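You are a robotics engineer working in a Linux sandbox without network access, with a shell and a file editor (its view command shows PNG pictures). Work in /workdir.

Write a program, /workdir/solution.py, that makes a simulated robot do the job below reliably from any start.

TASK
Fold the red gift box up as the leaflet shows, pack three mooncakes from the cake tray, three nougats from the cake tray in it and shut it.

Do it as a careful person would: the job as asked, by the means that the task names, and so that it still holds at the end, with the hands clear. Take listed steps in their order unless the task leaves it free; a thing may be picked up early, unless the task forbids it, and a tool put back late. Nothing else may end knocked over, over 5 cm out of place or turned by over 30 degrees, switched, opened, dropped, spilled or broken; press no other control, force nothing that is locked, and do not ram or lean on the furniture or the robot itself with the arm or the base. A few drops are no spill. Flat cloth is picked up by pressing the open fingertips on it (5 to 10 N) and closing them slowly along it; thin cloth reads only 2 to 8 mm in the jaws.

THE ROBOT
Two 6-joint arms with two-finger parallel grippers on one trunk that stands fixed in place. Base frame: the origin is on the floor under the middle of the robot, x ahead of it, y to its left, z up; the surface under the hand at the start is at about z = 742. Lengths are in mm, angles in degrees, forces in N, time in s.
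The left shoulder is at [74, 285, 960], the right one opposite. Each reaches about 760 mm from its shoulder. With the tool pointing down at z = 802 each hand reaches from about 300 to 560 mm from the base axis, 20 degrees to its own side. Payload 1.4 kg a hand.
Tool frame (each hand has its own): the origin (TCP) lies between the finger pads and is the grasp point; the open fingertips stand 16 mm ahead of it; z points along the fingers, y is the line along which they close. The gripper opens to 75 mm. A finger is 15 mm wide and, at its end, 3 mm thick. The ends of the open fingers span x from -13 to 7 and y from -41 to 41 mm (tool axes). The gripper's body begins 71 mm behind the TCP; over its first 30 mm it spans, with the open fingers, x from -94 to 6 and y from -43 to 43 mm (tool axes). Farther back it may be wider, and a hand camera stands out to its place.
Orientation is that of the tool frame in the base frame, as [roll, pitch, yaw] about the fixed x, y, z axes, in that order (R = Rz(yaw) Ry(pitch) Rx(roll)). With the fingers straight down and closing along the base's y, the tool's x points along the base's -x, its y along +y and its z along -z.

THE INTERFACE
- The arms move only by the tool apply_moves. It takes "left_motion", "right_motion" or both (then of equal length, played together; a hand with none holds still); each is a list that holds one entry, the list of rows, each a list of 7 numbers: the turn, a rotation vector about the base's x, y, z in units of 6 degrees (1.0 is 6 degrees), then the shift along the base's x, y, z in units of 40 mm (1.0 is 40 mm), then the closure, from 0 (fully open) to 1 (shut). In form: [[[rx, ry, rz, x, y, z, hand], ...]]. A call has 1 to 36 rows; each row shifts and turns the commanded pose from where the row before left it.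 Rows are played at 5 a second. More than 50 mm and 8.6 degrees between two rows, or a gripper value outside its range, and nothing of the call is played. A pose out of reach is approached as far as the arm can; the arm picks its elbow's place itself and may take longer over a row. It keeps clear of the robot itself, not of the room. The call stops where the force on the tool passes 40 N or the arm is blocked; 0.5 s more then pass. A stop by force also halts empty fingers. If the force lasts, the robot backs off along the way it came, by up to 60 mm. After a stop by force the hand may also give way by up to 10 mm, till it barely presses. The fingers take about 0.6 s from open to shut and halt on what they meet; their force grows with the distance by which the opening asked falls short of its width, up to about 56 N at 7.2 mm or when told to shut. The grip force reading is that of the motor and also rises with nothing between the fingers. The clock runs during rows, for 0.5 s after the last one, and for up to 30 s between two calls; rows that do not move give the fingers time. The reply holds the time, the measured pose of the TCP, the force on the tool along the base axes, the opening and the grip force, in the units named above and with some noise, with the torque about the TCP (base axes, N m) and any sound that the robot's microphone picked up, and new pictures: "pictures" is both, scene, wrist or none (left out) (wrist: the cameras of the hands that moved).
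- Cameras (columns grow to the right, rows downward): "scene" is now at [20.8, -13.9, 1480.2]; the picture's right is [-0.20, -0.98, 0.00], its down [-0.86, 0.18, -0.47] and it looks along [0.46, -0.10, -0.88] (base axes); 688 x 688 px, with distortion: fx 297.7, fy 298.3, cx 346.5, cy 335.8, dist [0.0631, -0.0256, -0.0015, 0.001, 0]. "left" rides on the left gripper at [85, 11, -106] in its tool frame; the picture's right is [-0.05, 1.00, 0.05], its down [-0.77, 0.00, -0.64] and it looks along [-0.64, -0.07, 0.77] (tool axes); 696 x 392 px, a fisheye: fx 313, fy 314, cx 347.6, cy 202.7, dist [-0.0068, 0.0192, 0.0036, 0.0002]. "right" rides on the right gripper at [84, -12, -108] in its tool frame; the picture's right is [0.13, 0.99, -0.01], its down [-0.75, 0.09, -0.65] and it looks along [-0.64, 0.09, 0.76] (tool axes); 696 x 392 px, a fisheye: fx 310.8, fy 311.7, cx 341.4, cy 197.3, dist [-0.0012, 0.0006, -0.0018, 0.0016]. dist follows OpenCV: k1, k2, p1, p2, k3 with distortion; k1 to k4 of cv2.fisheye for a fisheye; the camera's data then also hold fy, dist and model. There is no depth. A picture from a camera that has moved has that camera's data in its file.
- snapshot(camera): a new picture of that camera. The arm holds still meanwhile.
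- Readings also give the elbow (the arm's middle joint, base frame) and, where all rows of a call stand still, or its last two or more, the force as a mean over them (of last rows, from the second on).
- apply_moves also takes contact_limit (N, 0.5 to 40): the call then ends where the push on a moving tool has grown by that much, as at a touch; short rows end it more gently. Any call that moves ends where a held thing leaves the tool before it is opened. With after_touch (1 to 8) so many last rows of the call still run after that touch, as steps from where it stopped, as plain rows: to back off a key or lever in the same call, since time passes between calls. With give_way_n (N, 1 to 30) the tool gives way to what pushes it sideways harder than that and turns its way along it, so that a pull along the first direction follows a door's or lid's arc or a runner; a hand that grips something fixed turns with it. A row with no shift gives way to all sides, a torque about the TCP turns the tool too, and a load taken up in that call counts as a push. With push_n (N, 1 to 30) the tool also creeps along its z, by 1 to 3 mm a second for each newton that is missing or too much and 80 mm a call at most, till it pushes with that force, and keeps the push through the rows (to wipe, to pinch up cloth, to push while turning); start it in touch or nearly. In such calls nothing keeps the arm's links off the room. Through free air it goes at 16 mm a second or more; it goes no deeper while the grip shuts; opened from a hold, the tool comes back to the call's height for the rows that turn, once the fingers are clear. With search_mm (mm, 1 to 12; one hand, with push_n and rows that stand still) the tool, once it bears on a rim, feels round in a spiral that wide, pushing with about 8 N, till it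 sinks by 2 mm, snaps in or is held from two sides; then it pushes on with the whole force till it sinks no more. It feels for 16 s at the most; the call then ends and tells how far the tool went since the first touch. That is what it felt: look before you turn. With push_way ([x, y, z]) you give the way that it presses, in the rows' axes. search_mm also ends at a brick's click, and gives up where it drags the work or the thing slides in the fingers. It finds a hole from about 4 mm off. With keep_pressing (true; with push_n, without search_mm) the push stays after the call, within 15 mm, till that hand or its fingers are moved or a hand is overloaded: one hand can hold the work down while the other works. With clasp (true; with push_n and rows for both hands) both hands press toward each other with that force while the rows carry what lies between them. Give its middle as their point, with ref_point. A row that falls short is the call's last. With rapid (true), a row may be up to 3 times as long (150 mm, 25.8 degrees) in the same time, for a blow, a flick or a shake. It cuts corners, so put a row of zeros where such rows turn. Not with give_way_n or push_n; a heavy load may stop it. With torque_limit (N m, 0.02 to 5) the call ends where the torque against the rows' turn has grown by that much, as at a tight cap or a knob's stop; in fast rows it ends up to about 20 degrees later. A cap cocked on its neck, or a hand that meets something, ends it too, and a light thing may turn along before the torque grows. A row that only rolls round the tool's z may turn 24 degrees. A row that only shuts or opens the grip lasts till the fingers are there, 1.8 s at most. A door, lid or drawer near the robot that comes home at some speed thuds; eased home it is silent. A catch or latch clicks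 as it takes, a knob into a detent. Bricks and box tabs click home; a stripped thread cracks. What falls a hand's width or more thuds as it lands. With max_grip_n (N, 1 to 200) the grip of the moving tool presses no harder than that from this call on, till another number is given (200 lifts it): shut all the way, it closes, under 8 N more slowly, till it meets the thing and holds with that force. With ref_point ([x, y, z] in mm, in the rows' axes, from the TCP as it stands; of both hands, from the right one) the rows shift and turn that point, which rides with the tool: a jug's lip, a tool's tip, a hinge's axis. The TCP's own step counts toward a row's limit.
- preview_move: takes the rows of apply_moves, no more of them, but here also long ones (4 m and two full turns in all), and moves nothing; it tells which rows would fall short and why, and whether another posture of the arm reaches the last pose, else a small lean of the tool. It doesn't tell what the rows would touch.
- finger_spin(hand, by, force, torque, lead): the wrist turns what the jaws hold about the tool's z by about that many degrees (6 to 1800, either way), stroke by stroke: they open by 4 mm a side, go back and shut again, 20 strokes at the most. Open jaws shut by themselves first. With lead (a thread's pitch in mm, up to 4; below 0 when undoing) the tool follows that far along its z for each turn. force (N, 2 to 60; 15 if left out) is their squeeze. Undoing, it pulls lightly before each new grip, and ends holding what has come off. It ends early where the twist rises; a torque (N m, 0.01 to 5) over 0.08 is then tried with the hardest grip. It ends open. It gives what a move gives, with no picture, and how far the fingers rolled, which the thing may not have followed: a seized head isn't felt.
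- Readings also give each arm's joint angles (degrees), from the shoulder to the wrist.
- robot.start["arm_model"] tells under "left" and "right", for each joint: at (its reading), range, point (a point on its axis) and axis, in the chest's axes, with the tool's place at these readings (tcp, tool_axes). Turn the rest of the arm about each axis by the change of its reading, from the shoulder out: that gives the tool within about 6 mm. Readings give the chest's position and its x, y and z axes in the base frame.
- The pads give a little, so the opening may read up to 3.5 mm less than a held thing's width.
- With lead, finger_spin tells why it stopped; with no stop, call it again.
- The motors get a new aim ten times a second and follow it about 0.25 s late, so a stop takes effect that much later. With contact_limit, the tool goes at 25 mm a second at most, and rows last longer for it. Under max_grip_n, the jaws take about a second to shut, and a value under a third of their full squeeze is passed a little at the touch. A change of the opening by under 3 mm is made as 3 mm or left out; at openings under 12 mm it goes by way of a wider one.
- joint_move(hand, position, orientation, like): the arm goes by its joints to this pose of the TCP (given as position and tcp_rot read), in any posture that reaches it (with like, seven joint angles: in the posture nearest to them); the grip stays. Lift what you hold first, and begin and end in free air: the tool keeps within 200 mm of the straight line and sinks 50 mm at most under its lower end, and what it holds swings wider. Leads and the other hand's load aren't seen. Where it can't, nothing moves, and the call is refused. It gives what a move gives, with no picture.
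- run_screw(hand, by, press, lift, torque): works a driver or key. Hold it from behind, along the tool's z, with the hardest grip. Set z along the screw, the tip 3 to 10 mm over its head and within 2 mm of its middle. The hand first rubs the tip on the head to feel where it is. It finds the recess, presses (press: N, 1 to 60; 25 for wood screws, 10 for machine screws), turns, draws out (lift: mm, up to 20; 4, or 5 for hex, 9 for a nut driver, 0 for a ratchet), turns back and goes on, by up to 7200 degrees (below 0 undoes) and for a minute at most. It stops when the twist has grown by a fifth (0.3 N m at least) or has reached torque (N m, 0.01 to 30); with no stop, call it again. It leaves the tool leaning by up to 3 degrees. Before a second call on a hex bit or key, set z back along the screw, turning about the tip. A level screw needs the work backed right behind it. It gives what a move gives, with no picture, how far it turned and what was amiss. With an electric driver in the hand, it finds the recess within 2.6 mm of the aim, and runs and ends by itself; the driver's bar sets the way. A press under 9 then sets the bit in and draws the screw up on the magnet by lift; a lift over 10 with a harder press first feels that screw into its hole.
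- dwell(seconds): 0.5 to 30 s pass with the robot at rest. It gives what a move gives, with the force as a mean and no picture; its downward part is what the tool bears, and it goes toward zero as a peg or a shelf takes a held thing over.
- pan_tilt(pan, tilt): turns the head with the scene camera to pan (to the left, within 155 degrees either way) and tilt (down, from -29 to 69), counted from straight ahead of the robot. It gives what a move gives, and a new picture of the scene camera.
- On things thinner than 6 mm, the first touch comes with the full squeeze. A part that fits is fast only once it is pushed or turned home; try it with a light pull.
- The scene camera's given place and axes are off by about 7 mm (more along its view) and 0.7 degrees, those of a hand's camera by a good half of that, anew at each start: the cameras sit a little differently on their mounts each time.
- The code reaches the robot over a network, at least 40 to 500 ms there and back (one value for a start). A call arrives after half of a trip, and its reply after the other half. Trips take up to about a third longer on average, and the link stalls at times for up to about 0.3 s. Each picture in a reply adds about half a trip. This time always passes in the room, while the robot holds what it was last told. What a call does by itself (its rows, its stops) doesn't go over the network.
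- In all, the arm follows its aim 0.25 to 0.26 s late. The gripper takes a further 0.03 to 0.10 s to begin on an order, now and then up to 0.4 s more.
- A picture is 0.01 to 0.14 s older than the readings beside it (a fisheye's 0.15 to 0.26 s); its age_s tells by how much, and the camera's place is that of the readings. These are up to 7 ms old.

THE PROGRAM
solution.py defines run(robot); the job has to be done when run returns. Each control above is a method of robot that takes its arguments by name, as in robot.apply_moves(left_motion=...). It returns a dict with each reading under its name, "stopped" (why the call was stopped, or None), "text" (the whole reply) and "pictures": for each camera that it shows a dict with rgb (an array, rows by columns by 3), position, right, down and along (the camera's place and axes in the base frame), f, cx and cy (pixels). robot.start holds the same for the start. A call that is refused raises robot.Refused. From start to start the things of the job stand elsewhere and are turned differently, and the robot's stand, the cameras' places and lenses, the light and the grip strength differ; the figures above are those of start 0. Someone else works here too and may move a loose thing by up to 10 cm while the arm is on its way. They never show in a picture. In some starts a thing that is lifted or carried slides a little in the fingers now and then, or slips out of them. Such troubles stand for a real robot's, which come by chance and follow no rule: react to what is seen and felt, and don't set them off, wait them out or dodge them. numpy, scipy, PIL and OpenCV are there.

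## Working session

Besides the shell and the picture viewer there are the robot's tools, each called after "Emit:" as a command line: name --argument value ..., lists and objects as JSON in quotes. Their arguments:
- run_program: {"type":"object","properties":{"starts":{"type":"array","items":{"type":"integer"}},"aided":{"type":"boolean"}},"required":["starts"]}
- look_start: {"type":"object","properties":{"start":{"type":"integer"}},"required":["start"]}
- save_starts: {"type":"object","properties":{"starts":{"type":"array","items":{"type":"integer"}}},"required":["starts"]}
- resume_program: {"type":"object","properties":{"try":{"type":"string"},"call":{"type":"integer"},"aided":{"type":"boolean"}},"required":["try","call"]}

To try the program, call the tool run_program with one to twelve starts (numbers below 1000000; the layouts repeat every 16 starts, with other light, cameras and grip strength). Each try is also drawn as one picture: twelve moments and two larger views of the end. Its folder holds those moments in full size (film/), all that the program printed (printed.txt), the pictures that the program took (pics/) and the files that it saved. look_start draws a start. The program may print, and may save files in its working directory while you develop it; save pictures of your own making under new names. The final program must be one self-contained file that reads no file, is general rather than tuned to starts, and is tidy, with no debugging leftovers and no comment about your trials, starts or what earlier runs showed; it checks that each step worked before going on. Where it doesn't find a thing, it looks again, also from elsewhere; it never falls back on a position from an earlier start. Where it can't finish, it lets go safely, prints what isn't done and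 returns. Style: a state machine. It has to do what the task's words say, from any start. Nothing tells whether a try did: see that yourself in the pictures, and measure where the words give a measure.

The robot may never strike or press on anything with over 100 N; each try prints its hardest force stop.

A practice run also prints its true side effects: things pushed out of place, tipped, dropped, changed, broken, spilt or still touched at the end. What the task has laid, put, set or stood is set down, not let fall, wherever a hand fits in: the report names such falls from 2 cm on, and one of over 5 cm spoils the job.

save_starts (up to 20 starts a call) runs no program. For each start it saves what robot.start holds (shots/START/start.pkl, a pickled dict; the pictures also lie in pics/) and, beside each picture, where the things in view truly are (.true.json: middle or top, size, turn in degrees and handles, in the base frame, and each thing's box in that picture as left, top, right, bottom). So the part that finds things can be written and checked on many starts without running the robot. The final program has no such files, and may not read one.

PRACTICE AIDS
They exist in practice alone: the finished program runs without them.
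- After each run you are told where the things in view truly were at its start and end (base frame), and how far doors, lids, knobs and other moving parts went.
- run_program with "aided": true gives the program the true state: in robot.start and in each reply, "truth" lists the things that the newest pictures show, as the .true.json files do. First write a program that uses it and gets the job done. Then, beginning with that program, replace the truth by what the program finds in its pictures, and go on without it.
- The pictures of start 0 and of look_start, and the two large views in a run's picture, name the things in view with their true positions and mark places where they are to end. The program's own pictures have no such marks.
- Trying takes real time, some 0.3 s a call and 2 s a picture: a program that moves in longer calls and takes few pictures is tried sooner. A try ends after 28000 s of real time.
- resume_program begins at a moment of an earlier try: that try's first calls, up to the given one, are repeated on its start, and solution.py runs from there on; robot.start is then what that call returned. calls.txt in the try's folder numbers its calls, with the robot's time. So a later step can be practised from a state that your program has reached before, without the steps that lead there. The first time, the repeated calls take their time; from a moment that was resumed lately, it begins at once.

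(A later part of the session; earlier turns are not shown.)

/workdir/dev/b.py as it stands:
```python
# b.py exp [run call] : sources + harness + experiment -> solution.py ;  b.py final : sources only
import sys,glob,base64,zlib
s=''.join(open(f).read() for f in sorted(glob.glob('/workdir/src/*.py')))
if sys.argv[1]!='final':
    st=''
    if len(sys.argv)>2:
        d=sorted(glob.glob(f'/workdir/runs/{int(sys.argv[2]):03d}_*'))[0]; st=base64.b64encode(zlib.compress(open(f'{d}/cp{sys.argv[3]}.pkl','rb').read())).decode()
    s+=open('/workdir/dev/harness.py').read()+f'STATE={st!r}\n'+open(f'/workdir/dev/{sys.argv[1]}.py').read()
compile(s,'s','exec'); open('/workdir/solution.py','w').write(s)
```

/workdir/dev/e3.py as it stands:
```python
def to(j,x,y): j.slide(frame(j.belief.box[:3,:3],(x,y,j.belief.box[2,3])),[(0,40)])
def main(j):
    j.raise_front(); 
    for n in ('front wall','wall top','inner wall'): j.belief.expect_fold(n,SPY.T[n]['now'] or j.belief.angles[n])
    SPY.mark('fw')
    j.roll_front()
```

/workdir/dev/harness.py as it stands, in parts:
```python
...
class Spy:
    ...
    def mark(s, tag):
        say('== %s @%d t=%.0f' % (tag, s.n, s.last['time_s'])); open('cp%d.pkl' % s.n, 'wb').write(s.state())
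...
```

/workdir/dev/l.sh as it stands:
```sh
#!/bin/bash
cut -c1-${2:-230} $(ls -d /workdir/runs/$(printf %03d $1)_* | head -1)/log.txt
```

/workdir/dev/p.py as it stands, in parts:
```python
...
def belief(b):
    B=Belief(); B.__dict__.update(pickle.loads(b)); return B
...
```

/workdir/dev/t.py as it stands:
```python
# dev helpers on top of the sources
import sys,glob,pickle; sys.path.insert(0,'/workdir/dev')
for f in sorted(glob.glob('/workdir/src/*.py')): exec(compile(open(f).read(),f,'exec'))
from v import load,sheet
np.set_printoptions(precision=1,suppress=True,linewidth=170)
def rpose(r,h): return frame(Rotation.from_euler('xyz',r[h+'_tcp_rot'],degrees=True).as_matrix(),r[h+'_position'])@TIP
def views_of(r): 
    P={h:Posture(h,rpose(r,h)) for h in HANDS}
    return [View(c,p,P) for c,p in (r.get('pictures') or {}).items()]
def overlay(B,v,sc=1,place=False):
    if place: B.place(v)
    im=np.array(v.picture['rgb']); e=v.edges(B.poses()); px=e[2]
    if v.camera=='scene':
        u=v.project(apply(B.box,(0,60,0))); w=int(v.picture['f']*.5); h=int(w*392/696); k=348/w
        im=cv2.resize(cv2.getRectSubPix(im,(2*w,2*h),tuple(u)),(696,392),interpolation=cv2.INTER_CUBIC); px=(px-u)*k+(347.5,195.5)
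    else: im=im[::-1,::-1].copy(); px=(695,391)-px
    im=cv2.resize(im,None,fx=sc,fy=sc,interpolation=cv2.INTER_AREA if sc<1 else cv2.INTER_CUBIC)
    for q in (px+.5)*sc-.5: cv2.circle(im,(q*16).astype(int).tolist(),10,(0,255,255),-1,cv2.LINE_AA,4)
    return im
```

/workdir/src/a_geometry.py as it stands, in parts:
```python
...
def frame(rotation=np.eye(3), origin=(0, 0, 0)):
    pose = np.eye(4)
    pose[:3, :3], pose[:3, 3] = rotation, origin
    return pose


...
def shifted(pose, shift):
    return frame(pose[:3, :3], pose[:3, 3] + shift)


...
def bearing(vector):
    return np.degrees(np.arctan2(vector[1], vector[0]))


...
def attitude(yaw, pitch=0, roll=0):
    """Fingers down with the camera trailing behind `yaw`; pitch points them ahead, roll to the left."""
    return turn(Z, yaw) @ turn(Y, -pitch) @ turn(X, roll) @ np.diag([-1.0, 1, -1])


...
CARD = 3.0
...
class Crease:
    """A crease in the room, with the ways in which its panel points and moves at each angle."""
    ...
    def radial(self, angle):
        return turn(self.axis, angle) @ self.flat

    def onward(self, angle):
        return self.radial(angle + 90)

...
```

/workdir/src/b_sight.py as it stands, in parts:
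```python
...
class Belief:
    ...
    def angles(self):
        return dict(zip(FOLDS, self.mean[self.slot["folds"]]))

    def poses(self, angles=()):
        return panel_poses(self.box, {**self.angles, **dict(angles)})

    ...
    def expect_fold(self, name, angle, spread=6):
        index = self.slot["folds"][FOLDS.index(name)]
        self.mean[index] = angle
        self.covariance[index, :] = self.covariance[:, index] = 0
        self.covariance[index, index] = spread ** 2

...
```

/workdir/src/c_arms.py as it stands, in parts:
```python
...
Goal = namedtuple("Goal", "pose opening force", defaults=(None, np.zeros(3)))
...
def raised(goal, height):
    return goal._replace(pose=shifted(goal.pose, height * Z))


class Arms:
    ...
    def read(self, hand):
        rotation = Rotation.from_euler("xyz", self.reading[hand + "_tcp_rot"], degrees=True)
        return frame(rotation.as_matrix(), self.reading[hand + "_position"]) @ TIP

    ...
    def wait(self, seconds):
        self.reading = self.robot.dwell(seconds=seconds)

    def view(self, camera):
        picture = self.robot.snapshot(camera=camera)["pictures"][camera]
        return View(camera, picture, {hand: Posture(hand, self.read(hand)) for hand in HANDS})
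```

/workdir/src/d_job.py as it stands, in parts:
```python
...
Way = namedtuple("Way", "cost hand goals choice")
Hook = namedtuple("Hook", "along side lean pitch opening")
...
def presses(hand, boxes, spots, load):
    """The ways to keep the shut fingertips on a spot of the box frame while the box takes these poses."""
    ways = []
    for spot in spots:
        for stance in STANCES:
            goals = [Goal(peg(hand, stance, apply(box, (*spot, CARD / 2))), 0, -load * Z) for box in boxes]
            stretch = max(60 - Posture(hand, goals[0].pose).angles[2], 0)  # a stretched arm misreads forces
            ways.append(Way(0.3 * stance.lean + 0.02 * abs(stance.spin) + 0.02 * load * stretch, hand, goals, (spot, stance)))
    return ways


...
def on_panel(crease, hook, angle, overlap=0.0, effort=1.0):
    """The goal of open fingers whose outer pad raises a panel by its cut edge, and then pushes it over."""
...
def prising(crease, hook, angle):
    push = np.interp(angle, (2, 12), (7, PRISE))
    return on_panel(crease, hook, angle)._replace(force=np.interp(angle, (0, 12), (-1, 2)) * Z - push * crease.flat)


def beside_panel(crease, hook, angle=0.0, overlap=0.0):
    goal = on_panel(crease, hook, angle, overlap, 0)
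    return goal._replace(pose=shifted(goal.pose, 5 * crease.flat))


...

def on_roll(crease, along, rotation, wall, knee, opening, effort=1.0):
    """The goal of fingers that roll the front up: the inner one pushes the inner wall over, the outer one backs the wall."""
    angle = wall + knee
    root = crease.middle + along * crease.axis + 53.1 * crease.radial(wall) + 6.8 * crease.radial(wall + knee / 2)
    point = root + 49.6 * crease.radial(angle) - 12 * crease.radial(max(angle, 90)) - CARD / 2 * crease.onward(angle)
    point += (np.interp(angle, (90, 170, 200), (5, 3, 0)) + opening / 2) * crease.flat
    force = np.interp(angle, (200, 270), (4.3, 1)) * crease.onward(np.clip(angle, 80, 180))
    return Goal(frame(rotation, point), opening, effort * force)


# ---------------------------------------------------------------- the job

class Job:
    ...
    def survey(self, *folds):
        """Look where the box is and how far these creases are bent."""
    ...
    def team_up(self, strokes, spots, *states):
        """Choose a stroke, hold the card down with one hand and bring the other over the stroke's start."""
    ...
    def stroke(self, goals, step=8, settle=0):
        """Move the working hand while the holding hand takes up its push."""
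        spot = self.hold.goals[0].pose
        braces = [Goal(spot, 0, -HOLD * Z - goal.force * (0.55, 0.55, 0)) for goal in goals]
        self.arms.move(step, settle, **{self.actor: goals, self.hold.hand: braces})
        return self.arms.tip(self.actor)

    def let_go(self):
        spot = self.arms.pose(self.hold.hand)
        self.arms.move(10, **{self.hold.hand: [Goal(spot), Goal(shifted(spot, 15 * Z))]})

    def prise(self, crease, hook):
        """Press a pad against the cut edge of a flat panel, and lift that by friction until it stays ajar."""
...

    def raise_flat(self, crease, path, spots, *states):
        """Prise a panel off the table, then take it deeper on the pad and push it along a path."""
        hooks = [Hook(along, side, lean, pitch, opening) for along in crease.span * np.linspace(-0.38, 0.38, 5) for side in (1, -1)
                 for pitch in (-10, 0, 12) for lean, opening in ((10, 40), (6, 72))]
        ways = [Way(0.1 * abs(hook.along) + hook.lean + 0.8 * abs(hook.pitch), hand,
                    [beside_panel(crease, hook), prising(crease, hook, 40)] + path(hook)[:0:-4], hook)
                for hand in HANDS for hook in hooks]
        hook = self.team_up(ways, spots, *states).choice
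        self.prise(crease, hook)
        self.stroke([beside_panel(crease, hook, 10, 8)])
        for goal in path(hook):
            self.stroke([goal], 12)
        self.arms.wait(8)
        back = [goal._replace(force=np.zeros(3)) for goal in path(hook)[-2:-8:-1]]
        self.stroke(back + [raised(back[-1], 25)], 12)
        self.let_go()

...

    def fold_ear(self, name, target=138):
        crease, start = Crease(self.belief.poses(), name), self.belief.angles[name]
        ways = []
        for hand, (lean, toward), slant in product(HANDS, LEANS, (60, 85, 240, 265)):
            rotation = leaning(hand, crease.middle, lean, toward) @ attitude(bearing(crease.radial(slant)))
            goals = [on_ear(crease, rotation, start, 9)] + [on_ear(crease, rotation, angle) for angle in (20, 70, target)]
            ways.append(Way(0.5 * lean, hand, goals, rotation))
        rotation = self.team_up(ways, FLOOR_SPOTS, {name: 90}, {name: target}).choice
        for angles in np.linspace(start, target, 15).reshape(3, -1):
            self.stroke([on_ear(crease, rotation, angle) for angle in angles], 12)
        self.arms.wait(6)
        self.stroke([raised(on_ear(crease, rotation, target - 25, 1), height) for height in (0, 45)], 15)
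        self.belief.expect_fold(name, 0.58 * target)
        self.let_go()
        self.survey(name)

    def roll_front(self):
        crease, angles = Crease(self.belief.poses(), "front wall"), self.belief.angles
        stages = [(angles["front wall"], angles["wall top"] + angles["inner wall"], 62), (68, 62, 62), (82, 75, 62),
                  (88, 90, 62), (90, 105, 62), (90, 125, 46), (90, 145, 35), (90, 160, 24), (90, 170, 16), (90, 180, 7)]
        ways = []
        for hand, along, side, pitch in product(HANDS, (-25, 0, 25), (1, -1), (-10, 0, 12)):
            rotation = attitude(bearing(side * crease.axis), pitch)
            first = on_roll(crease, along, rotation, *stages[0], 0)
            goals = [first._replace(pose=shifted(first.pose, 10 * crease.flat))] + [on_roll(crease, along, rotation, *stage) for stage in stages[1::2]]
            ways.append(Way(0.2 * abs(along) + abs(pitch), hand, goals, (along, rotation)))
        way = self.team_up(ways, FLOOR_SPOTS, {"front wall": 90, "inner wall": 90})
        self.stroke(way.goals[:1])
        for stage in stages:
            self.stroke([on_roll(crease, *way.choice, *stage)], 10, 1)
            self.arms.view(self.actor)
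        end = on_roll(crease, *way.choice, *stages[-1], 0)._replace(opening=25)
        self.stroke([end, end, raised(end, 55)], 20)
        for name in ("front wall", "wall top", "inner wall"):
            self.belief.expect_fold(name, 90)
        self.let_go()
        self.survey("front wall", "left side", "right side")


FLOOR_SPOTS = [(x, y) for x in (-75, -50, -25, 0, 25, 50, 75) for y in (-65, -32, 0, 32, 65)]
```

```bash
cd /workdir && dev/l.sh 53 | grep -v 'w75$\|~~\|w0$' | cut -c1-200; echo; dev/l.sh 52 | sed -n '/@171/,$p' | grep -v 'w75$\|~~\|w0$' | cut -c1-200
```

```text
   plan right [27, -1, 6, 0, 72] 9 hold (-25, 65) (45, 20, -60) 10
#172 l[-24.2 63.9 14.0] F(-2 0 3) w0 r[-26.6 -166.6 17.4] F(-0 -0 2) w72 rbe=96 ls=72
#176 r[-26.5 -165.4 5.3] F(-2 -1 2) w72
#177 r[-26.0 -167.0 2.7] F(-0 -0 6) w72
#178 l[-25.1 65.1 1.6] F(-1 5 24) w0 r[-25.3 -156.8 7.0] F(-0 -11 -2) w73 rgb=(394, 112, 744, -7, 0) fw=1
#179 l[-24.6 66.1 1.5] F(-0 7 24) w0 r[-23.6 -140.8 41.7] F(-2 -13 3) w73 rgb=(396, 114, 744, -7, 0) iw=21 wt=21 fw=0
#180 l[-24.2 69.4 0.8] F(-1 -0 25) w0 r[-28.3 -160.9 24.9] F(-3 -1 0) w72 iw=5 wt=5
#181 l[-24.2 69.4 0.7] F(0 -0 25) w0 r[-26.6 -164.7 5.0] F(0 0 0) w72
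#182 l[-24.4 67.3 1.2] F(-1 2 23) w0 r[-25.3 -155.4 5.6] F(-2 -8 2) w72
#183 l[-24.5 67.4 1.0] F(-1 4 26) w0 r[-25.0 -151.7 23.6] F(-2 -4 -1) w72 iw=10 wt=10 fw=5
#184 l[-24.6 68.1 0.9] F(-2 -0 24) w0 r[-25.0 -142.4 45.2] F(4 1 -2) w72 iw=14 wt=15 fw=13
#185 l[-24.3 68.9 1.0] F(-2 1 24) w0 r[-25.2 -135.6 62.5] F(-2 -4 -0) w57 iw=18 wt=19 fw=22
#186 l[-24.4 68.0 1.2] F(-1 -0 21) w0 r[-25.4 -127.1 74.8] F(-5 -6 -1) w42 iw=19 wt=21 fw=32
#187 l[-24.4 68.2 0.9] F(-3 1 26) w0 r[-25.8 -113.7 83.7] F(-4 -7 1) w29 wt=22 fw=45
#188 l[-24.2 68.2 1.0] F(-2 -1 22) w0 r[-26.5 -96.0 86.5] F(-4 -7 1) w26 iw=16 wt=19 fw=60
#189 l[-24.2 69.1 0.9] F(-3 -0 25) w0 r[-26.5 -77.2 85.8] F(-5 -8 2) w26 iw=14 wt=17 fw=74 lfe=84
#190 l[-24.4 69.1 0.9] F(-0 -0 24) w0 r[-26.2 -60.7 80.8] F(-7 -8 2) w26 iw=13 wt=16 fw=88 lfe=90
#191 l[-24.4 69.0 0.9] F(-0 0 25) w0 r[-26.5 -50.1 74.7] F(-3 -6 4) w26 iw=14 wt=18 fw=95 lfe=107
#192 l[-24.3 69.2 1.0] F(-1 0 25) w0 r[-28.6 -48.2 66.0] F(-3 -8 10) w27 wt=20 fw=100 lfe=126 ls=69
#193 l[-24.6 65.1 4.4] F(-0 0 4) w0 r[-28.0 -54.2 68.2] F(-2 -4 1) w23 !stopped in row 1 (right hand): the held thing left the tool; the commanded pose is now the measured one rgb=(405, 171, 744, -8, 
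<run_path>.Trouble: stopped in row 1 (right hand): the held thing left the tool; the commanded pose is now the measured one
run:1038 main:1048 raise_front:938 raise_flat:914 stroke:887 move:614
== end @193 t=417

== ears @171 t=380
   plan right [0, -1, 6, 0, 72] 6 hold (0, 65) (0, 12, 0) 4
#172 l[1.3 63.2 14.3] F(0 -1 2) w0 r[0.5 -166.8 17.5] F(0 -1 1) w72
#176 r[0.5 -166.2 5.4] F(-0 0 1) w72
#177 r[0.3 -166.9 2.5] F(4 2 5) w72
#178 r[0.4 -167.1 2.4] F(4 2 6) w72
#179 l[-1.9 61.6 1.7] F(2 4 21) w0 r[1.1 -157.1 7.4] F(5 -7 -2) w73 fw=1
#180 l[-1.7 61.5 1.8] F(2 8 20) w0 r[2.4 -145.1 37.6] F(-6 -17 5) w73 rgb=(395, 112, 744, -7, 0) iw=21 wt=17 fw=0
#181 l[-1.8 64.9 1.2] F(-0 2 22) w0 r[-0.2 -162.2 23.0] F(1 2 0) w72 iw=6 wt=3
#182 l[-1.8 64.8 1.2] F(-1 -0 23) w0 r[-0.1 -165.2 3.3] F(-6 -2 1) w72
#183 l[-1.7 63.1 1.5] F(0 4 21) w0 r[-0.5 -151.1 29.6] F(-7 -9 2) w72 iw=13 wt=10 fw=7
#184 l[-1.7 63.4 1.3] F(-1 2 23) w0 r[1.4 -124.7 41.0] F(-4 -8 2) w25 iw=33 wt=58
#186 iw=32 wt=59
#187 l[-1.8 64.5 1.4] F(-1 0 21) w0 r[-1.0 -149.9 23.4] F(4 2 -0) w72 iw=16 wt=32 fw=1
   scan inner wall 56.0
   fit s1.00 l0.98 r0.99 [393.3 103.  743.   -7.6] wt=-0(32) iw=50(16)
== iw @192 t=428
   plan right [0] 0 hold (0, 65) (45, 20, -60) 8
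#193 l[-4.1 65.7 14.8] F(0 -0 1) w0 r[-1.0 -195.7 45.4] F(0 0 1) w0 ls=72
#198 l[-3.1 67.1 1.5] F(0 1 22) w0 r[1.9 -177.6 32.5] F(-3 -7 6) w0 iw=19 wt=37 fw=0
#200 l[-3.1 67.1 1.6] F(-0 2 21) w0 r[3.4 -144.3 55.8] F(-4 -4 -0) w0 iw=25 wt=54 fw=12
#202 l[-3.2 66.8 1.3] F(-0 1 23) w0 r[3.9 -116.1 71.3] F(-3 -5 0) w0 iw=29 wt=65 fw=23
#204 l[-3.2 66.7 1.4] F(-2 1 22) w0 r[7.5 -100.9 77.0] F(-4 -3 1) w30 iw=15 fw=6 wt=34
#206 l[-3.2 67.1 1.2] F(-3 0 22) w0 r[5.4 -95.4 74.1] F(-3 -2 0) w60
#208 l[-3.2 67.9 0.9] F(0 -0 24) w0 r[2.4 -86.7 59.5] F(-6 -7 0) w66
#210 l[-3.1 68.4 0.9] F(-1 -1 24) w0 r[1.3 -80.5 45.1] F(-6 -6 0) w62
#212 l[-3.1 68.4 0.9] F(-1 0 23) w0 r[1.7 -76.8 34.1] F(1 -1 2) w46
#214 l[-3.1 68.4 0.9] F(-1 1 23) w0 r[1.0 -78.6 23.9] F(5 4 -2) w35
#216 l[-3.1 68.4 0.9] F(-1 -0 22) w0 r[-0.1 -81.2 17.1] F(3 2 -0) w24
#218 l[-3.1 68.4 0.9] F(-1 0 23) w0 r[-1.3 -84.4 12.8] F(4 3 -1) w7
#220 l[-3.1 68.4 0.9] F(-1 -0 24) w0 r[-0.2 -83.1 68.5] F(3 3 -1) w25 iw=14
   scan front wall 16.0
   scan left side 76.0
   scan right side 76.0
   fit s0.85 l0.86 r1.00 [393.  102.9 743.1  -7.8] fw=13(6) wt=89(34) iw=89(14)
== end @225 t=467
```

```bash
cd /workdir && python - <<'E'
import re
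s=open('src/d_job.py').read()
a=s.index('def on_roll'); b=s.index('# ---------------------------------------------------------------- the job')
s=s[:a]+'''def on_roll(crease, along, rotation, wall, knee, opening, inward=0.0, down=0.0):
    """The goal of fingers that roll the front up: the inner one pushes the inner wall over, the outer one backs the wall."""
    angle = wall + knee
    root = crease.middle + along * crease.axis + 53.1 * crease.radial(wall) + 6.8 * crease.radial(wall + 0.6 * knee)
    point = root + 49.6 * crease.radial(angle) - 11 * crease.radial(max(angle, 90)) - CARD / 2 * crease.onward(angle)
    point += (np.interp(angle, (90, 170, 200), (5, 3, 0)) + opening / 2) * crease.flat
    return Goal(frame(rotation, point), opening, -inward * crease.flat - down * Z)


'''+s[b:]
a=s.index('        stages = [(angles["front wall"]'); b=s.index('        ways = []',a)
s=s[:a]+'''        stages = [(0, 48, 62), (0, 75, 62, 4, 2), (2, 98, 62, 6.5, 5), (20, 102, 62, 4.5, 6), (40, 104, 62, 3, 7), (60, 105, 62, 1, 7),
                  (78, 106, 62, -0.5, 7), (90, 110, 58, -2, 7), (90, 125, 46, -2, 6), (90, 145, 33, 0, 4), (90, 160, 23, 2, 2), (90, 170, 16, 3, 1), (90, 180, 5, 3, 0)]
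'''+s[b:]
s=s.replace("first = on_roll(crease, along, rotation, *stages[0], 0)","first = on_roll(crease, along, rotation, *stages[0])")
s=s.replace("end = on_roll(crease, *way.choice, *stages[-1], 0)._replace(opening=25)","end = on_roll(crease, *way.choice, 90, 180, 10)._replace(opening=25)")
open('src/d_job.py','w').write(s)
open('dev/e3.py','w').write('''def main(j):
    for n,a in (('front wall',1),('wall top',32),('inner wall',16)): j.belief.expect_fold(n,a)
    j.roll_front()
''')
E
python dev/b.py e3 52 192 && python dev/fake.py
```

```text
cpu 3.6646978855133057
   plan right [0] 0 hold (0, 65) (45, 20, -60) 8
   scan front wall 90.0
   scan left side 71.32764148577641
   scan right side 73.64790104911965
== end @229 t=0
```

Emit:
resume_program --try "052_start0" --call 192 --aided true

```text
start 0: the program ran to its end; ended at 473 s after 38 calls; force stops 0; side effects: none; picture: runs/054_start0/film.png
truly, at the start (base frame, mm): red gift box middle [425.0, 126.0, 744.0], turned -20.0 degrees; mooncake middle [471.0, -344.0, 756.0], turned 10.0 degrees; red gift box inside top [425.0, 128.0, 745.0], turned -20.0 degrees; mooncake middle [358.0, -272.0, 756.0], turned 133.0 degrees; mooncake middle [450.0, -170.0, 756.0], turned 145.0 degrees; nougat middle [388.0, -363.0, 756.0], turned 123.0 degrees; nougat middle [361.0, -186.0, 756.0], turned -17.0 degrees; nougat middle [459.0, -262.0, 756.0], turned 31.0 degrees; red gift box left front ear middle [265.0, 66.0, 744.0], turned to -0.0 degrees (shut 90.0, open 0.0); cake tray middle [414.0, -260.0, 749.0], turned -167.0 degrees; red gift box wall top middle [375.0, -8.0, 744.0], turned to -0.0 degrees (shut 90.0, open 0.0); red gift box inner wall middle [364.0, -35.0, 744.0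], turned to -0.0 degrees (shut 90.0, open 0.0); red gift box front wall middle [385.0, 20.0, 744.0], turned to -0.0 degrees (shut 90.0, open 0.0); red gift box left side middle [305.0, 171.0, 744.0], turned to 0.0 degrees (shut 90.0, open 0.0); red gift box right front ear middle [505.0, -24.0, 744.0], turned to 0.0 degrees (shut 90.0, open 0.0); red gift box left back ear middle [344.0, 276.0, 744.0], turned to 0.0 degrees (shut 90.0, open 0.0)
truly, at the end (base frame, mm): red gift box middle [395.0, 112.0, 744.0], turned -7.0 degrees; mooncake middle [471.0, -344.0, 756.0], turned 10.0 degrees; red gift box inside top [396.0, 114.0, 745.0], turned -7.0 degrees; mooncake middle [358.0, -272.0, 756.0], turned 133.0 degrees; mooncake middle [450.0, -170.0, 756.0], turned 145.0 degrees; nougat middle [388.0, -363.0, 756.0], turned 123.0 degrees; nougat middle [361.0, -186.0, 756.0], turned -17.0 degrees; nougat middle [459.0, -262.0, 756.0], turned 31.0 degrees; red gift box left lid wing middle [305.0, 349.0, 744.0], turned to 0.0 degrees (shut 90.0, open 0.0); red gift box inner wall middle [377.0, -45.0, 771.0], turned to 14.6 degrees (shut 90.0, open 0.0); cake tray middle [414.0, -260.0, 749.0], turned -167.0 degrees; red gift box lid flap middle [434.0, 435.0, 744.0], turned to 0.0 degrees (shut 90.0, open 0.0); red gift box wall top middle [378.0, -29.0, 746.0], turned to 43.7 degrees (shut 90.0, open 0.0); red gift box lid middle [422.0, 332.0, 744.0], turned to -0.0 degrees (shut 90.0, open 0.0); red gift box left front ear middle [303.0, 35.0, 778.0], turned to 80.7 degrees (shut 90.0, open 0.0); red gift box left back ear middle [324.0, 207.0, 778.0], turned to 85.3 degrees (shut 90.0, open 0.0)
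truly, parts that move: red gift box left front ear turns from 90 (shut) to 0 (open) degrees: -0 at the start, -0 to 80.7 on the way, 80.7 at the end; red gift box wall top turns from 90 (shut) to 0 (open) degrees: -0 at the start, -0 to 83.5 on the way, 43.7 at the end; red gift box inner wall turns from 90 (shut) to 0 (open) degrees: -0 at the start, -0 to 32.8 on the way, 14.6 at the end; red gift box front wall turns from 90 (shut) to 0 (open) degrees: -0 at the start, -0 to 12.4 on the way, 0.1 at the end; red gift box left side turns from 90 (shut) to 0 (open) degrees: 0 at the start, 0 to 71.9 on the way, 71.9 at the end; red gift box right front ear turns from 90 (shut) to 0 (open) degrees: 0 at the start, 0 to 86.2 on the way, 86.2 at the end; red gift box left back ear turns from 90 (shut) to 0 (open) degrees: 0 at the start, 0 to 85.4 on the way, 85.3 at the end; red gift box left lid wing turns from 90 (shut) to 0 (open) degrees: 0 at the start, 0 to 0 on the way, 0 at the end
```

```bash
cd /workdir && dev/l.sh 54 | grep -v 'w75$\|~~\|w0$' | sed 's/l\[[^]]*\] F([^)]*) w0//' | cut -c1-200; python dev/p.py 54 198-212 -s 0.5
```

```text
   plan right [0] 0 hold (0, 65) (45, 20, -60) 8
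#193  r[-1.2 -227.1 44.2] F(-0 -1 2) w62 rbe=96 fw=1 ls=72 rs=73
#198  r[-0.3 -226.4 28.9] F(-1 -1 1) w62
#199  r[0.1 -217.5 28.9] F(-3 -2 0) w62
#201  r[1.1 -185.4 42.5] F(-5 -6 2) w62 iw=27 wt=56 rfe=86
#203  r[2.7 -156.3 45.8] F(-6 -6 1) w62 iw=30 wt=81 fw=8
#205  r[5.4 -147.1 54.7] F(-3 -4 -0) w62 iw=29 wt=84 fw=12
#207  r[10.5 -118.4 59.3] F(-2 -3 -0) w62 iw=15 fw=0 wt=44
#209  r[5.5 -106.3 56.4] F(-4 -3 1) w62
#211  r[4.3 -93.7 48.3] F(-4 -4 -1) w62
#213  r[0.5 -89.9 37.6] F(-3 -4 0) w59
#215  r[1.1 -87.5 28.8] F(0 0 1) w46
#217  r[3.6 -75.7 19.5] F(-4 -2 1) w33
#219  r[4.9 -66.1 14.6] F(3 3 -1) w23
#221  r[6.2 -63.0 13.4] F(4 4 -1) w16
#223  r[5.6 -63.0 13.0] F(4 3 -1) w5
#225  r[-3.3 -84.1 65.2] F(-4 -4 -1) w25
   scan front wall 8.0
   scan left side 76.0
   scan right side 76.0
   fit s0.86 l0.89 r1.00 [393.4 102.9 743.1  -7.7] fw=6(0) wt=88(44) iw=89(15) ls=72 lfe=83 lbe=83 rs=74 rfe=85 rbe=96
== end @230 t=472
```

View /workdir/tmp/a.png

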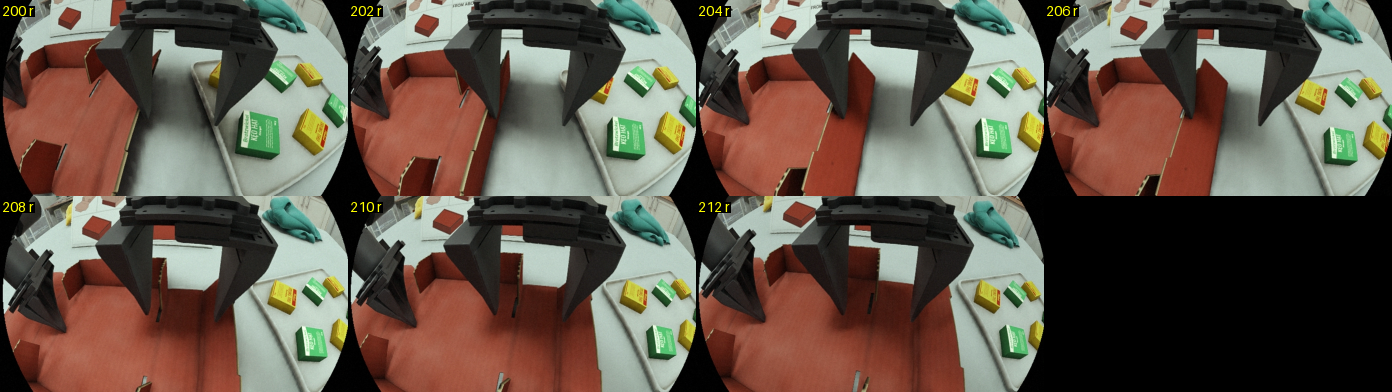

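```bash
cd /workdir && python - <<'E'
s=open('src/d_job.py').read()
a=s.index('def on_roll'); b=s.index('# ---------------------------------------------------------------- the job')
s=s[:a]+'''def on_front(crease, hook, wall, knee, overlap=11):
    """As on_panel for the inner wall, which the front wall carries and the two creases between them bend by `knee`."""
    goal = on_panel(crease, hook, wall + knee, overlap)
    root = 53.1 * crease.radial(wall) + 6.8 * crease.radial(wall + max(knee / 2, knee - 30)) - 59.9 * crease.flat
    force = -4.5 * crease.radial(wall) if wall else goal.force
    return Goal(shifted(goal.pose, root), goal.opening, force)


def astride_front(crease, hook, inside, outside, height, down=0):
    """The goal of fingers that stand this far inside and outside the front wall's crease."""
    point = crease.middle + hook.along * crease.axis + ((outside - inside) / 2 - 59.9) * crease.flat + height * Z
    return Goal(frame(attitude(bearing(crease.axis * hook.side), hook.pitch), point), inside + outside, -down * Z)


'''+s[b:]
a=s.index('    def raise_flat'); b=s.index('    def fold_ear')
s=s[:a]+'''    def take_flat(self, crease, path, spots, *states):
        """Prise a panel off the table and set the pad deeper under its edge, ready for a path."""
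        hooks = [Hook(along, side, lean, pitch, opening) for along in crease.span * np.linspace(-0.38, 0.38, 5) for side in (1, -1)
                 for pitch in (-10, 0, 12) for lean, opening in ((10, 40), (6, 72))]
        ways = [Way(0.1 * abs(hook.along) + hook.lean + 0.8 * abs(hook.pitch), hand,
                    [beside_panel(crease, hook), prising(crease, hook, 40)] + path(hook)[:0:-4], hook)
                for hand in HANDS for hook in hooks]
        hook = self.team_up(ways, spots, *states).choice
        self.prise(crease, hook)
        self.stroke([beside_panel(crease, hook, 10, 8)])
        return hook

    def fold_flat_panel(self, name, spots, target):
        crease = Crease(self.belief.poses(), name)

        def path(hook):
            return [on_panel(crease, hook, angle, 9) for angle in np.linspace(12, target, 13)]

        goals = path(self.take_flat(crease, path, spots, {name: 90}, {name: target}))
        self.stroke(goals, 12)
        self.arms.wait(8)
        back = [Goal(goal.pose, goal.opening) for goal in goals[-2:-8:-1]]
        self.stroke(back + [raised(back[-1], 25)], 12)
        self.let_go()
        self.belief.expect_fold(name, 0.58 * target)
        self.survey(name)

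    def roll_front(self):
        crease = Crease(self.belief.poses(), "inner wall")

        def path(hook):
            return [on_front(crease, hook, *stage) for stage in ((0, 12), (0, 30), (0, 48), (0, 66), (3, 82), (20, 88), (40, 90), (60, 90), (80, 90), (93, 92),
                                                                 (90, 112), (85, 130), (78, 145))]

        hook = self.take_flat(crease, path, FLOOR_SPOTS, {"front wall": 90, "inner wall": 90})
        for part in (path(hook)[:10], path(hook)[10:]):
            for goal in part:
                self.stroke([goal], 10)
                self.arms.view(self.actor)
            self.arms.wait(6)
        self.stroke([Goal(on_front(crease, hook, *stage).pose) for stage in ((70, 120), (60, 90), (50, 60, -15))], 12)
        self.hook, self.crease = hook, crease
        SPY.mark('rolled')
        for stage in ((10, 60, 100), (10, 60, 78, 2), (20, 50, 68, 4), (30, 40, 56, 4), (30, 35, 44, 4), (28, 12, 34, 3), (24, 2, 25, 2), (16, 0, 20), (8, 0, 20), (3, -3, 20)):
            self.stroke([astride_front(crease, hook, *stage)], 10, 1)
            self.arms.view(self.actor)
        end = astride_front(crease, hook, 16, 9, 20)
        self.stroke([end, end, raised(end, 55)], 20)
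        for name in ("front wall", "wall top", "inner wall"):
            self.belief.expect_fold(name, 90)
        self.let_go()
        self.survey("front wall", "left side", "right side")

'''+s[b:]
a=s.index('    def roll_front(self):\n        crease, angles'); b=s.index('\nFLOOR_SPOTS =')
s=s[:a]+s[b:]
s=s.replace("        self.hook, self.crease = hook, crease\n        SPY.mark('rolled')\n","")
open('src/d_job.py','w').write(s)
open('dev/e3.py','w').write('''def main(j):
    j.roll_front()
''')
E
cat > dev/ll.sh <<'E'
#!/bin/bash
/workdir/dev/l.sh $1 400 | sed 's/ [lr]\[[^]]*\] F([^)]* [12][0-9]) w0//' | grep -v 'w75$\|~~\|w0$\|^#[0-9]*$' | cut -c1-${2:-200}
E
chmod +x dev/ll.sh
python dev/b.py e3 52 171 && python dev/fake.py
```

```text
cpu 4.690802097320557
   plan right [0, -1, 6, 0, 72] 16 hold (0, 65) (45, 20, -60) 7
   scan front wall 90.0
   scan left side 71.331799791564
   scan right side 73.5336850989076
== end @236 t=0
```

Emit:
resume_program --try "052_start0" --call 171 --aided true

```text
start 0: the program ran to its end; ended at 466 s after 67 calls; force stops 0; side effects: none; picture: runs/055_start0/film.png
truly, at the start (base frame, mm): red gift box middle [425.0, 126.0, 744.0], turned -20.0 degrees; mooncake middle [471.0, -344.0, 756.0], turned 10.0 degrees; red gift box inside top [425.0, 128.0, 745.0], turned -20.0 degrees; mooncake middle [358.0, -272.0, 756.0], turned 133.0 degrees; mooncake middle [450.0, -170.0, 756.0], turned 145.0 degrees; nougat middle [388.0, -363.0, 756.0], turned 123.0 degrees; nougat middle [361.0, -186.0, 756.0], turned -17.0 degrees; nougat middle [459.0, -262.0, 756.0], turned 31.0 degrees; red gift box left front ear middle [265.0, 66.0, 744.0], turned to -0.0 degrees (shut 90.0, open 0.0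); cake tray middle [414.0, -260.0, 749.0], turned -167.0 degrees; red gift box wall top middle [375.0, -8.0, 744.0], turned to -0.0 degrees (shut 90.0, open 0.0); red gift box inner wall middle [364.0, -35.0, 744.0], turned to -0.0 degrees (shut 90.0, open 0.0); red gift box front wall middle [385.0, 20.0, 744.0], turned to -0.0 degrees (shut 90.0, open 0.0); red gift box left side middle [305.0, 171.0, 744.0], turned to 0.0 degrees (shut 90.0, open 0.0); red gift box right front ear middle [505.0, -24.0, 744.0], turned to 0.0 degrees (shut 90.0, open 0.0); red gift box left back ear middle [344.0, 276.0, 744.0], turned to 0.0 degrees (shut 90.0, open 0.0)
truly, at the end (base frame, mm): red gift box middle [397.0, 126.0, 744.0], turned -7.0 degrees; mooncake middle [471.0, -344.0, 756.0], turned 10.0 degrees; red gift box inside top [397.0, 127.0, 745.0], turned -7.0 degrees; mooncake middle [358.0, -272.0, 756.0], turned 133.0 degrees; mooncake middle [450.0, -170.0, 756.0], turned 145.0 degrees; nougat middle [388.0, -363.0, 756.0], turned 123.0 degrees; nougat middle [361.0, -186.0, 756.0], turned -17.0 degrees; nougat middle [459.0, -262.0, 756.0], turned 31.0 degrees; red gift box left lid wing middle [306.0, 363.0, 744.0], turned to 0.0 degrees (shut 90.0, open 0.0); cake tray middle [414.0, -260.0, 749.0], turned -167.0 degrees; red gift box inner wall middle [382.0, 1.0, 817.0], turned to 19.9 degrees (shut 90.0, open 0.0); red gift box lid flap middle [435.0, 448.0, 744.0], turned to 0.0 degrees (shut 90.0, open 0.0); red gift box wall top middle [383.0, 5.0, 789.0], turned to 12.0 degrees (shut 90.0, open 0.0); red gift box lid middle [423.0, 345.0, 744.0], turned to 0.0 degrees (shut 90.0, open 0.0); red gift box left back ear middle [328.0, 220.0, 776.0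], turned to 85.3 degrees (shut 90.0, open 0.0); red gift box left front ear middle [308.0, 48.0, 776.0], turned to 80.8 degrees (shut 90.0, open 0.0)
truly, parts that move: red gift box left front ear turns from 90 (shut) to 0 (open) degrees: -0 at the start, -0 to 132.4 on the way, 80.8 at the end; red gift box wall top turns from 90 (shut) to 0 (open) degrees: -0 at the start, -0 to 47.6 on the way, 12 at the end; red gift box inner wall turns from 90 (shut) to 0 (open) degrees: -0 at the start, -0 to 46.9 on the way, 19.9 at the end; red gift box front wall turns from 90 (shut) to 0 (open) degrees: -0 at the start, -0 to 93.8 on the way, 60.5 at the end; red gift box left side turns from 90 (shut) to 0 (open) degrees: 0 at the start, 0 to 0 on the way, 0 at the end; red gift box right front ear turns from 90 (shut) to 0 (open) degrees: 0 at the start, 0 to 128.9 on the way, 86.2 at the end; red gift box left back ear turns from 90 (shut) to 0 (open) degrees: 0 at the start, 0 to 85.4 on the way, 85.3 at the end; red gift box left lid wing turns from 90 (shut) to 0 (open) degrees: 0 at the start, 0 to 0 on the way, 0 at the end
```

```bash
cd /workdir && dev/ll.sh 55
```

```text
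   plan right [0, -1, 6, 0, 72] 16 hold (0, 65) (45, 20, -60) 7
#172 l[0.9 64.1 13.9] F(-2 0 1) w0 r[0.3 -166.5 16.9] F(-0 0 -0) w72 rbe=96 rfe=86
#177 r[0.4 -165.6 5.3] F(3 1 -2) w72
#178 r[0.2 -166.8 2.9] F(5 2 3) w72
#179 r[-0.2 -166.6 2.3] F(4 1 7) w72
#180 r[0.9 -157.0 7.7] F(4 -8 -1) w73 fw=2
#181 r[2.2 -144.5 37.9] F(-6 -17 5) w73 rgb=(395, 112, 744, -7, 0) iw=21 wt=17 fw=0
#182 r[0.4 -162.2 24.0] F(-2 -1 2) w72 iw=6 wt=3
#183 r[-0.4 -165.4 3.8] F(-2 -1 2) w72
#184 r[-0.4 -156.3 4.2] F(4 -5 2) w73
#186 r[-0.4 -154.0 16.8] F(2 -5 -2) w72 iw=11 wt=8 fw=2
#188 r[-0.8 -149.5 30.9] F(-2 -8 0) w70 rgb=(395, 113, 744, -7, 0) iw=16 wt=13 fw=6
#190 r[-1.2 -148.1 41.0] F(-6 -11 3) w55 iw=23 wt=19 fw=7
#192 r[2.1 -125.9 48.5] F(-4 -6 2) w38 iw=44 wt=34 fw=9
#194 r[2.3 -109.6 61.2] F(6 0 0) w26 iw=47 wt=42 fw=24
#196 r[2.4 -87.2 69.9] F(-8 -9 2) w25 iw=45 wt=44 fw=44
#198 r[2.5 -64.0 70.3] F(-7 -8 3) w25 wt=46 fw=62
#200 r[4.7 -42.6 65.9] F(6 4 8) w25 wt=45 fw=77 rfe=100 lfe=103
#201 fw=78 rfe=101 lfe=104
#202 r[6.2 -25.2 57.5] F(-1 -2 9) w25 wt=44 fw=92 rfe=125 lfe=128
#204 wt=45 rfe=126 lfe=129
#205 r[5.2 -25.7 53.1] F(2 -0 22) w25 fw=94 rfe=128 lfe=132
#207 r[2.3 -30.4 48.2] F(0 -2 28) w25
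#209 r[0.9 -33.7 44.7] F(3 1 32) w25 wt=46
#211 wt=48 fw=93 rfe=129
#212 r[-1.6 -88.7 108.0] F(8 6 -0) w25 iw=24 wt=26 fw=53 lfe=81 rfe=86
#213 r[-1.6 -111.7 99.3] F(-3 -2 -2) w70
#215 r[1.1 -112.7 76.4] F(-6 -4 0) w70
#217 r[1.6 -104.6 65.4] F(-2 -2 -1) w70
#219 r[1.5 -95.2 54.1] F(-5 -3 0) w70
#221 r[1.6 -93.5 41.6] F(0 -1 0) w67
#223 r[0.0 -88.2 33.3] F(-4 -6 2) w40 fw=66 lfe=83
#225 r[-0.6 -86.8 26.8] F(3 1 5) w26 wt=25 fw=75 lfe=86
#227 r[-1.0 -96.2 25.1] F(-6 -7 11) w18 wt=22 fw=70 iw=25 lfe=84
#229 r[-1.0 -98.7 27.8] F(2 0 11) w11 wt=20 fw=71 iw=17
#231 r[-0.9 -92.6 30.2] F(3 -1 17) w6 wt=10 fw=80 iw=10 rfe=87 lfe=87
#233 r[0.7 -89.1 70.6] F(-5 -5 -0) w25 iw=19 wt=12 fw=71 rfe=86 lfe=84
#234 l[-1.8 69.0 15.2] F(2 -0 -2) w0 rgb=(397, 125, 744, -7, 0) iw=20 fw=60 lfe=81
#235 l[-168.9 309.2 168.5] F(2 0 0) w75 r[-80.9 -315.5 166.7] F(2 2 0) w75 rgb=(397, 126, 744, -7, 0)
   scan front wall 68.0
   scan left side 80.0
   scan right side 80.0
   fit s0.99 l0.92 r0.78 [394.7 115.1 743.1  -7.6] fw=53(60) wt=91(12) iw=91(20) ls=76 lfe=83 lbe=83 rs=79 rfe=84 rbe=96
== end @238 t=465
```

```bash
cd /workdir && python dev/p.py 55 199 201 203 210 236-238 -s 0.7
```

```text
(no output)
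```

View /workdir/tmp/a.png

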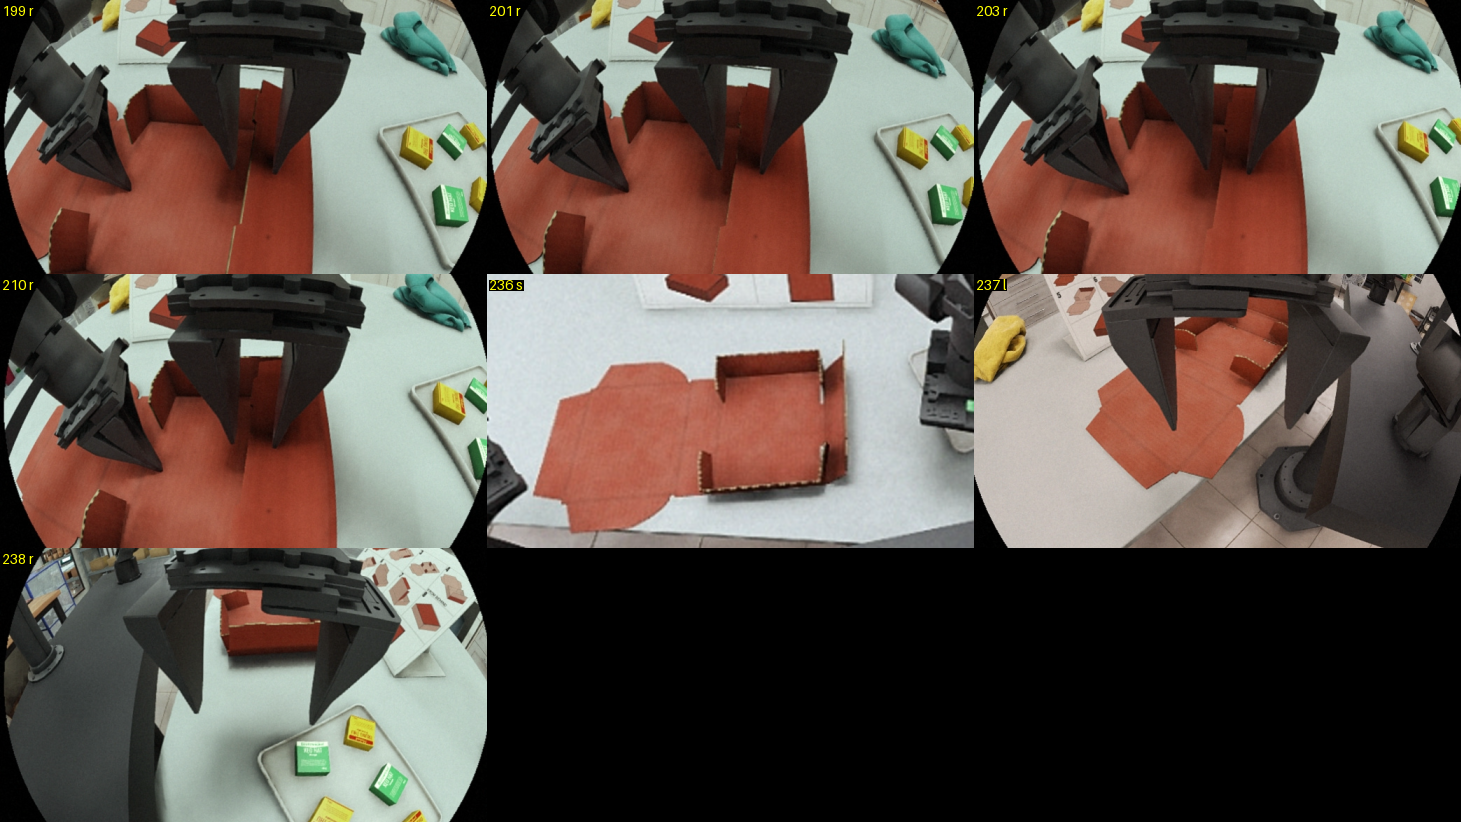

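```bash
cd /workdir && python - <<'E'
s=open('src/d_job.py').read()
s=s.replace("""(40, 90), (60, 90), (80, 90), (93, 92),
                                                                 (90, 112), (85, 130), (78, 145))]""","""(40, 90), (60, 90), (76, 92), (78, 101),
                                                                 (72, 80), (72, 66), (88, 68), (88, 90), (87, 110), (87, 128), (87, 145))]""")
s=s.replace("for part in (path(hook)[:10], path(hook)[10:]):","for part in (path(hook),):")
open('src/d_job.py','w').write(s)
E
python dev/b.py e3 52 171 && python dev/fake.py
```

```text
cpu 4.9829559326171875
   plan right [0, -1, 6, 12, 72] 16 hold (0, 65) (45, 20, -60) 7
   scan front wall 90.0
   scan left side 71.331799791564
   scan right side 73.5336850989076
== end @243 t=0
```

Emit:
resume_program --try "052_start0" --call 171 --aided true

```text
start 0: the program ran to its end; ended at 463 s after 73 calls; force stops 0; side effects: none; picture: runs/056_start0/film.png
truly, at the start (base frame, mm): red gift box middle [425.0, 126.0, 744.0], turned -20.0 degrees; mooncake middle [471.0, -344.0, 756.0], turned 10.0 degrees; red gift box inside top [425.0, 128.0, 745.0], turned -20.0 degrees; mooncake middle [358.0, -272.0, 756.0], turned 133.0 degrees; mooncake middle [450.0, -170.0, 756.0], turned 145.0 degrees; nougat middle [388.0, -363.0, 756.0], turned 123.0 degrees; nougat middle [361.0, -186.0, 756.0], turned -17.0 degrees; nougat middle [459.0, -262.0, 756.0], turned 31.0 degrees; red gift box left front ear middle [265.0, 66.0, 744.0], turned to -0.0 degrees (shut 90.0, open 0.0); cake tray middle [414.0, -260.0, 749.0], turned -167.0 degrees; red gift box wall top middle [375.0, -8.0, 744.0], turned to -0.0 degrees (shut 90.0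, open 0.0); red gift box inner wall middle [364.0, -35.0, 744.0], turned to -0.0 degrees (shut 90.0, open 0.0); red gift box front wall middle [385.0, 20.0, 744.0], turned to -0.0 degrees (shut 90.0, open 0.0); red gift box left side middle [305.0, 171.0, 744.0], turned to 0.0 degrees (shut 90.0, open 0.0); red gift box right front ear middle [505.0, -24.0, 744.0], turned to 0.0 degrees (shut 90.0, open 0.0); red gift box left back ear middle [344.0, 276.0, 744.0], turned to 0.0 degrees (shut 90.0, open 0.0)
truly, at the end (base frame, mm): red gift box middle [396.0, 117.0, 744.0], turned -7.0 degrees; mooncake middle [471.0, -344.0, 756.0], turned 10.0 degrees; red gift box inside top [396.0, 118.0, 745.0], turned -7.0 degrees; mooncake middle [358.0, -272.0, 756.0], turned 133.0 degrees; mooncake middle [450.0, -170.0, 756.0], turned 145.0 degrees; nougat middle [388.0, -363.0, 756.0], turned 123.0 degrees; nougat middle [361.0, -186.0, 756.0], turned -17.0 degrees; nougat middle [459.0, -262.0, 756.0], turned 31.0 degrees; red gift box left lid wing middle [306.0, 354.0, 744.0], turned to 0.0 degrees (shut 90.0, open 0.0); cake tray middle [414.0, -260.0, 749.0], turned -167.0 degrees; red gift box inner wall middle [381.0, 2.0, 815.0], turned to 26.1 degrees (shut 90.0, open 0.0); red gift box lid flap middle [435.0, 439.0, 744.0], turned to 0.0 degrees (shut 90.0, open 0.0); red gift box wall top middle [381.0, -5.0, 787.0], turned to 31.1 degrees (shut 90.0, open 0.0); red gift box lid middle [423.0, 336.0, 744.0], turned to 0.0 degrees (shut 90.0, open 0.0); red gift box left front ear middle [306.0, 39.0, 776.0], turned to 80.8 degrees (shut 90.0, open 0.0); red gift box left back ear middle [327.0, 211.0, 776.0], turned to 85.3 degrees (shut 90.0, open 0.0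)
truly, parts that move: red gift box left front ear turns from 90 (shut) to 0 (open) degrees: -0 at the start, -0 to 124.6 on the way, 80.8 at the end; red gift box wall top turns from 90 (shut) to 0 (open) degrees: -0 at the start, -0 to 67 on the way, 31.1 at the end; red gift box inner wall turns from 90 (shut) to 0 (open) degrees: -0 at the start, -0 to 80.7 on the way, 26.1 at the end; red gift box front wall turns from 90 (shut) to 0 (open) degrees: -0 at the start, -0 to 92.5 on the way, 59.6 at the end; red gift box left side turns from 90 (shut) to 0 (open) degrees: 0 at the start, 0 to 0 on the way, 0 at the end; red gift box right front ear turns from 90 (shut) to 0 (open) degrees: 0 at the start, 0 to 122 on the way, 85.7 at the end; red gift box left back ear turns from 90 (shut) to 0 (open) degrees: 0 at the start, 0 to 85.4 on the way, 85.3 at the end; red gift box left lid wing turns from 90 (shut) to 0 (open) degrees: 0 at the start, 0 to 0 on the way, 0 at the end
```

```bash
cd /workdir && dev/ll.sh 56 | sed -n '/^#196/,$p'
```

```text
(no output)
```

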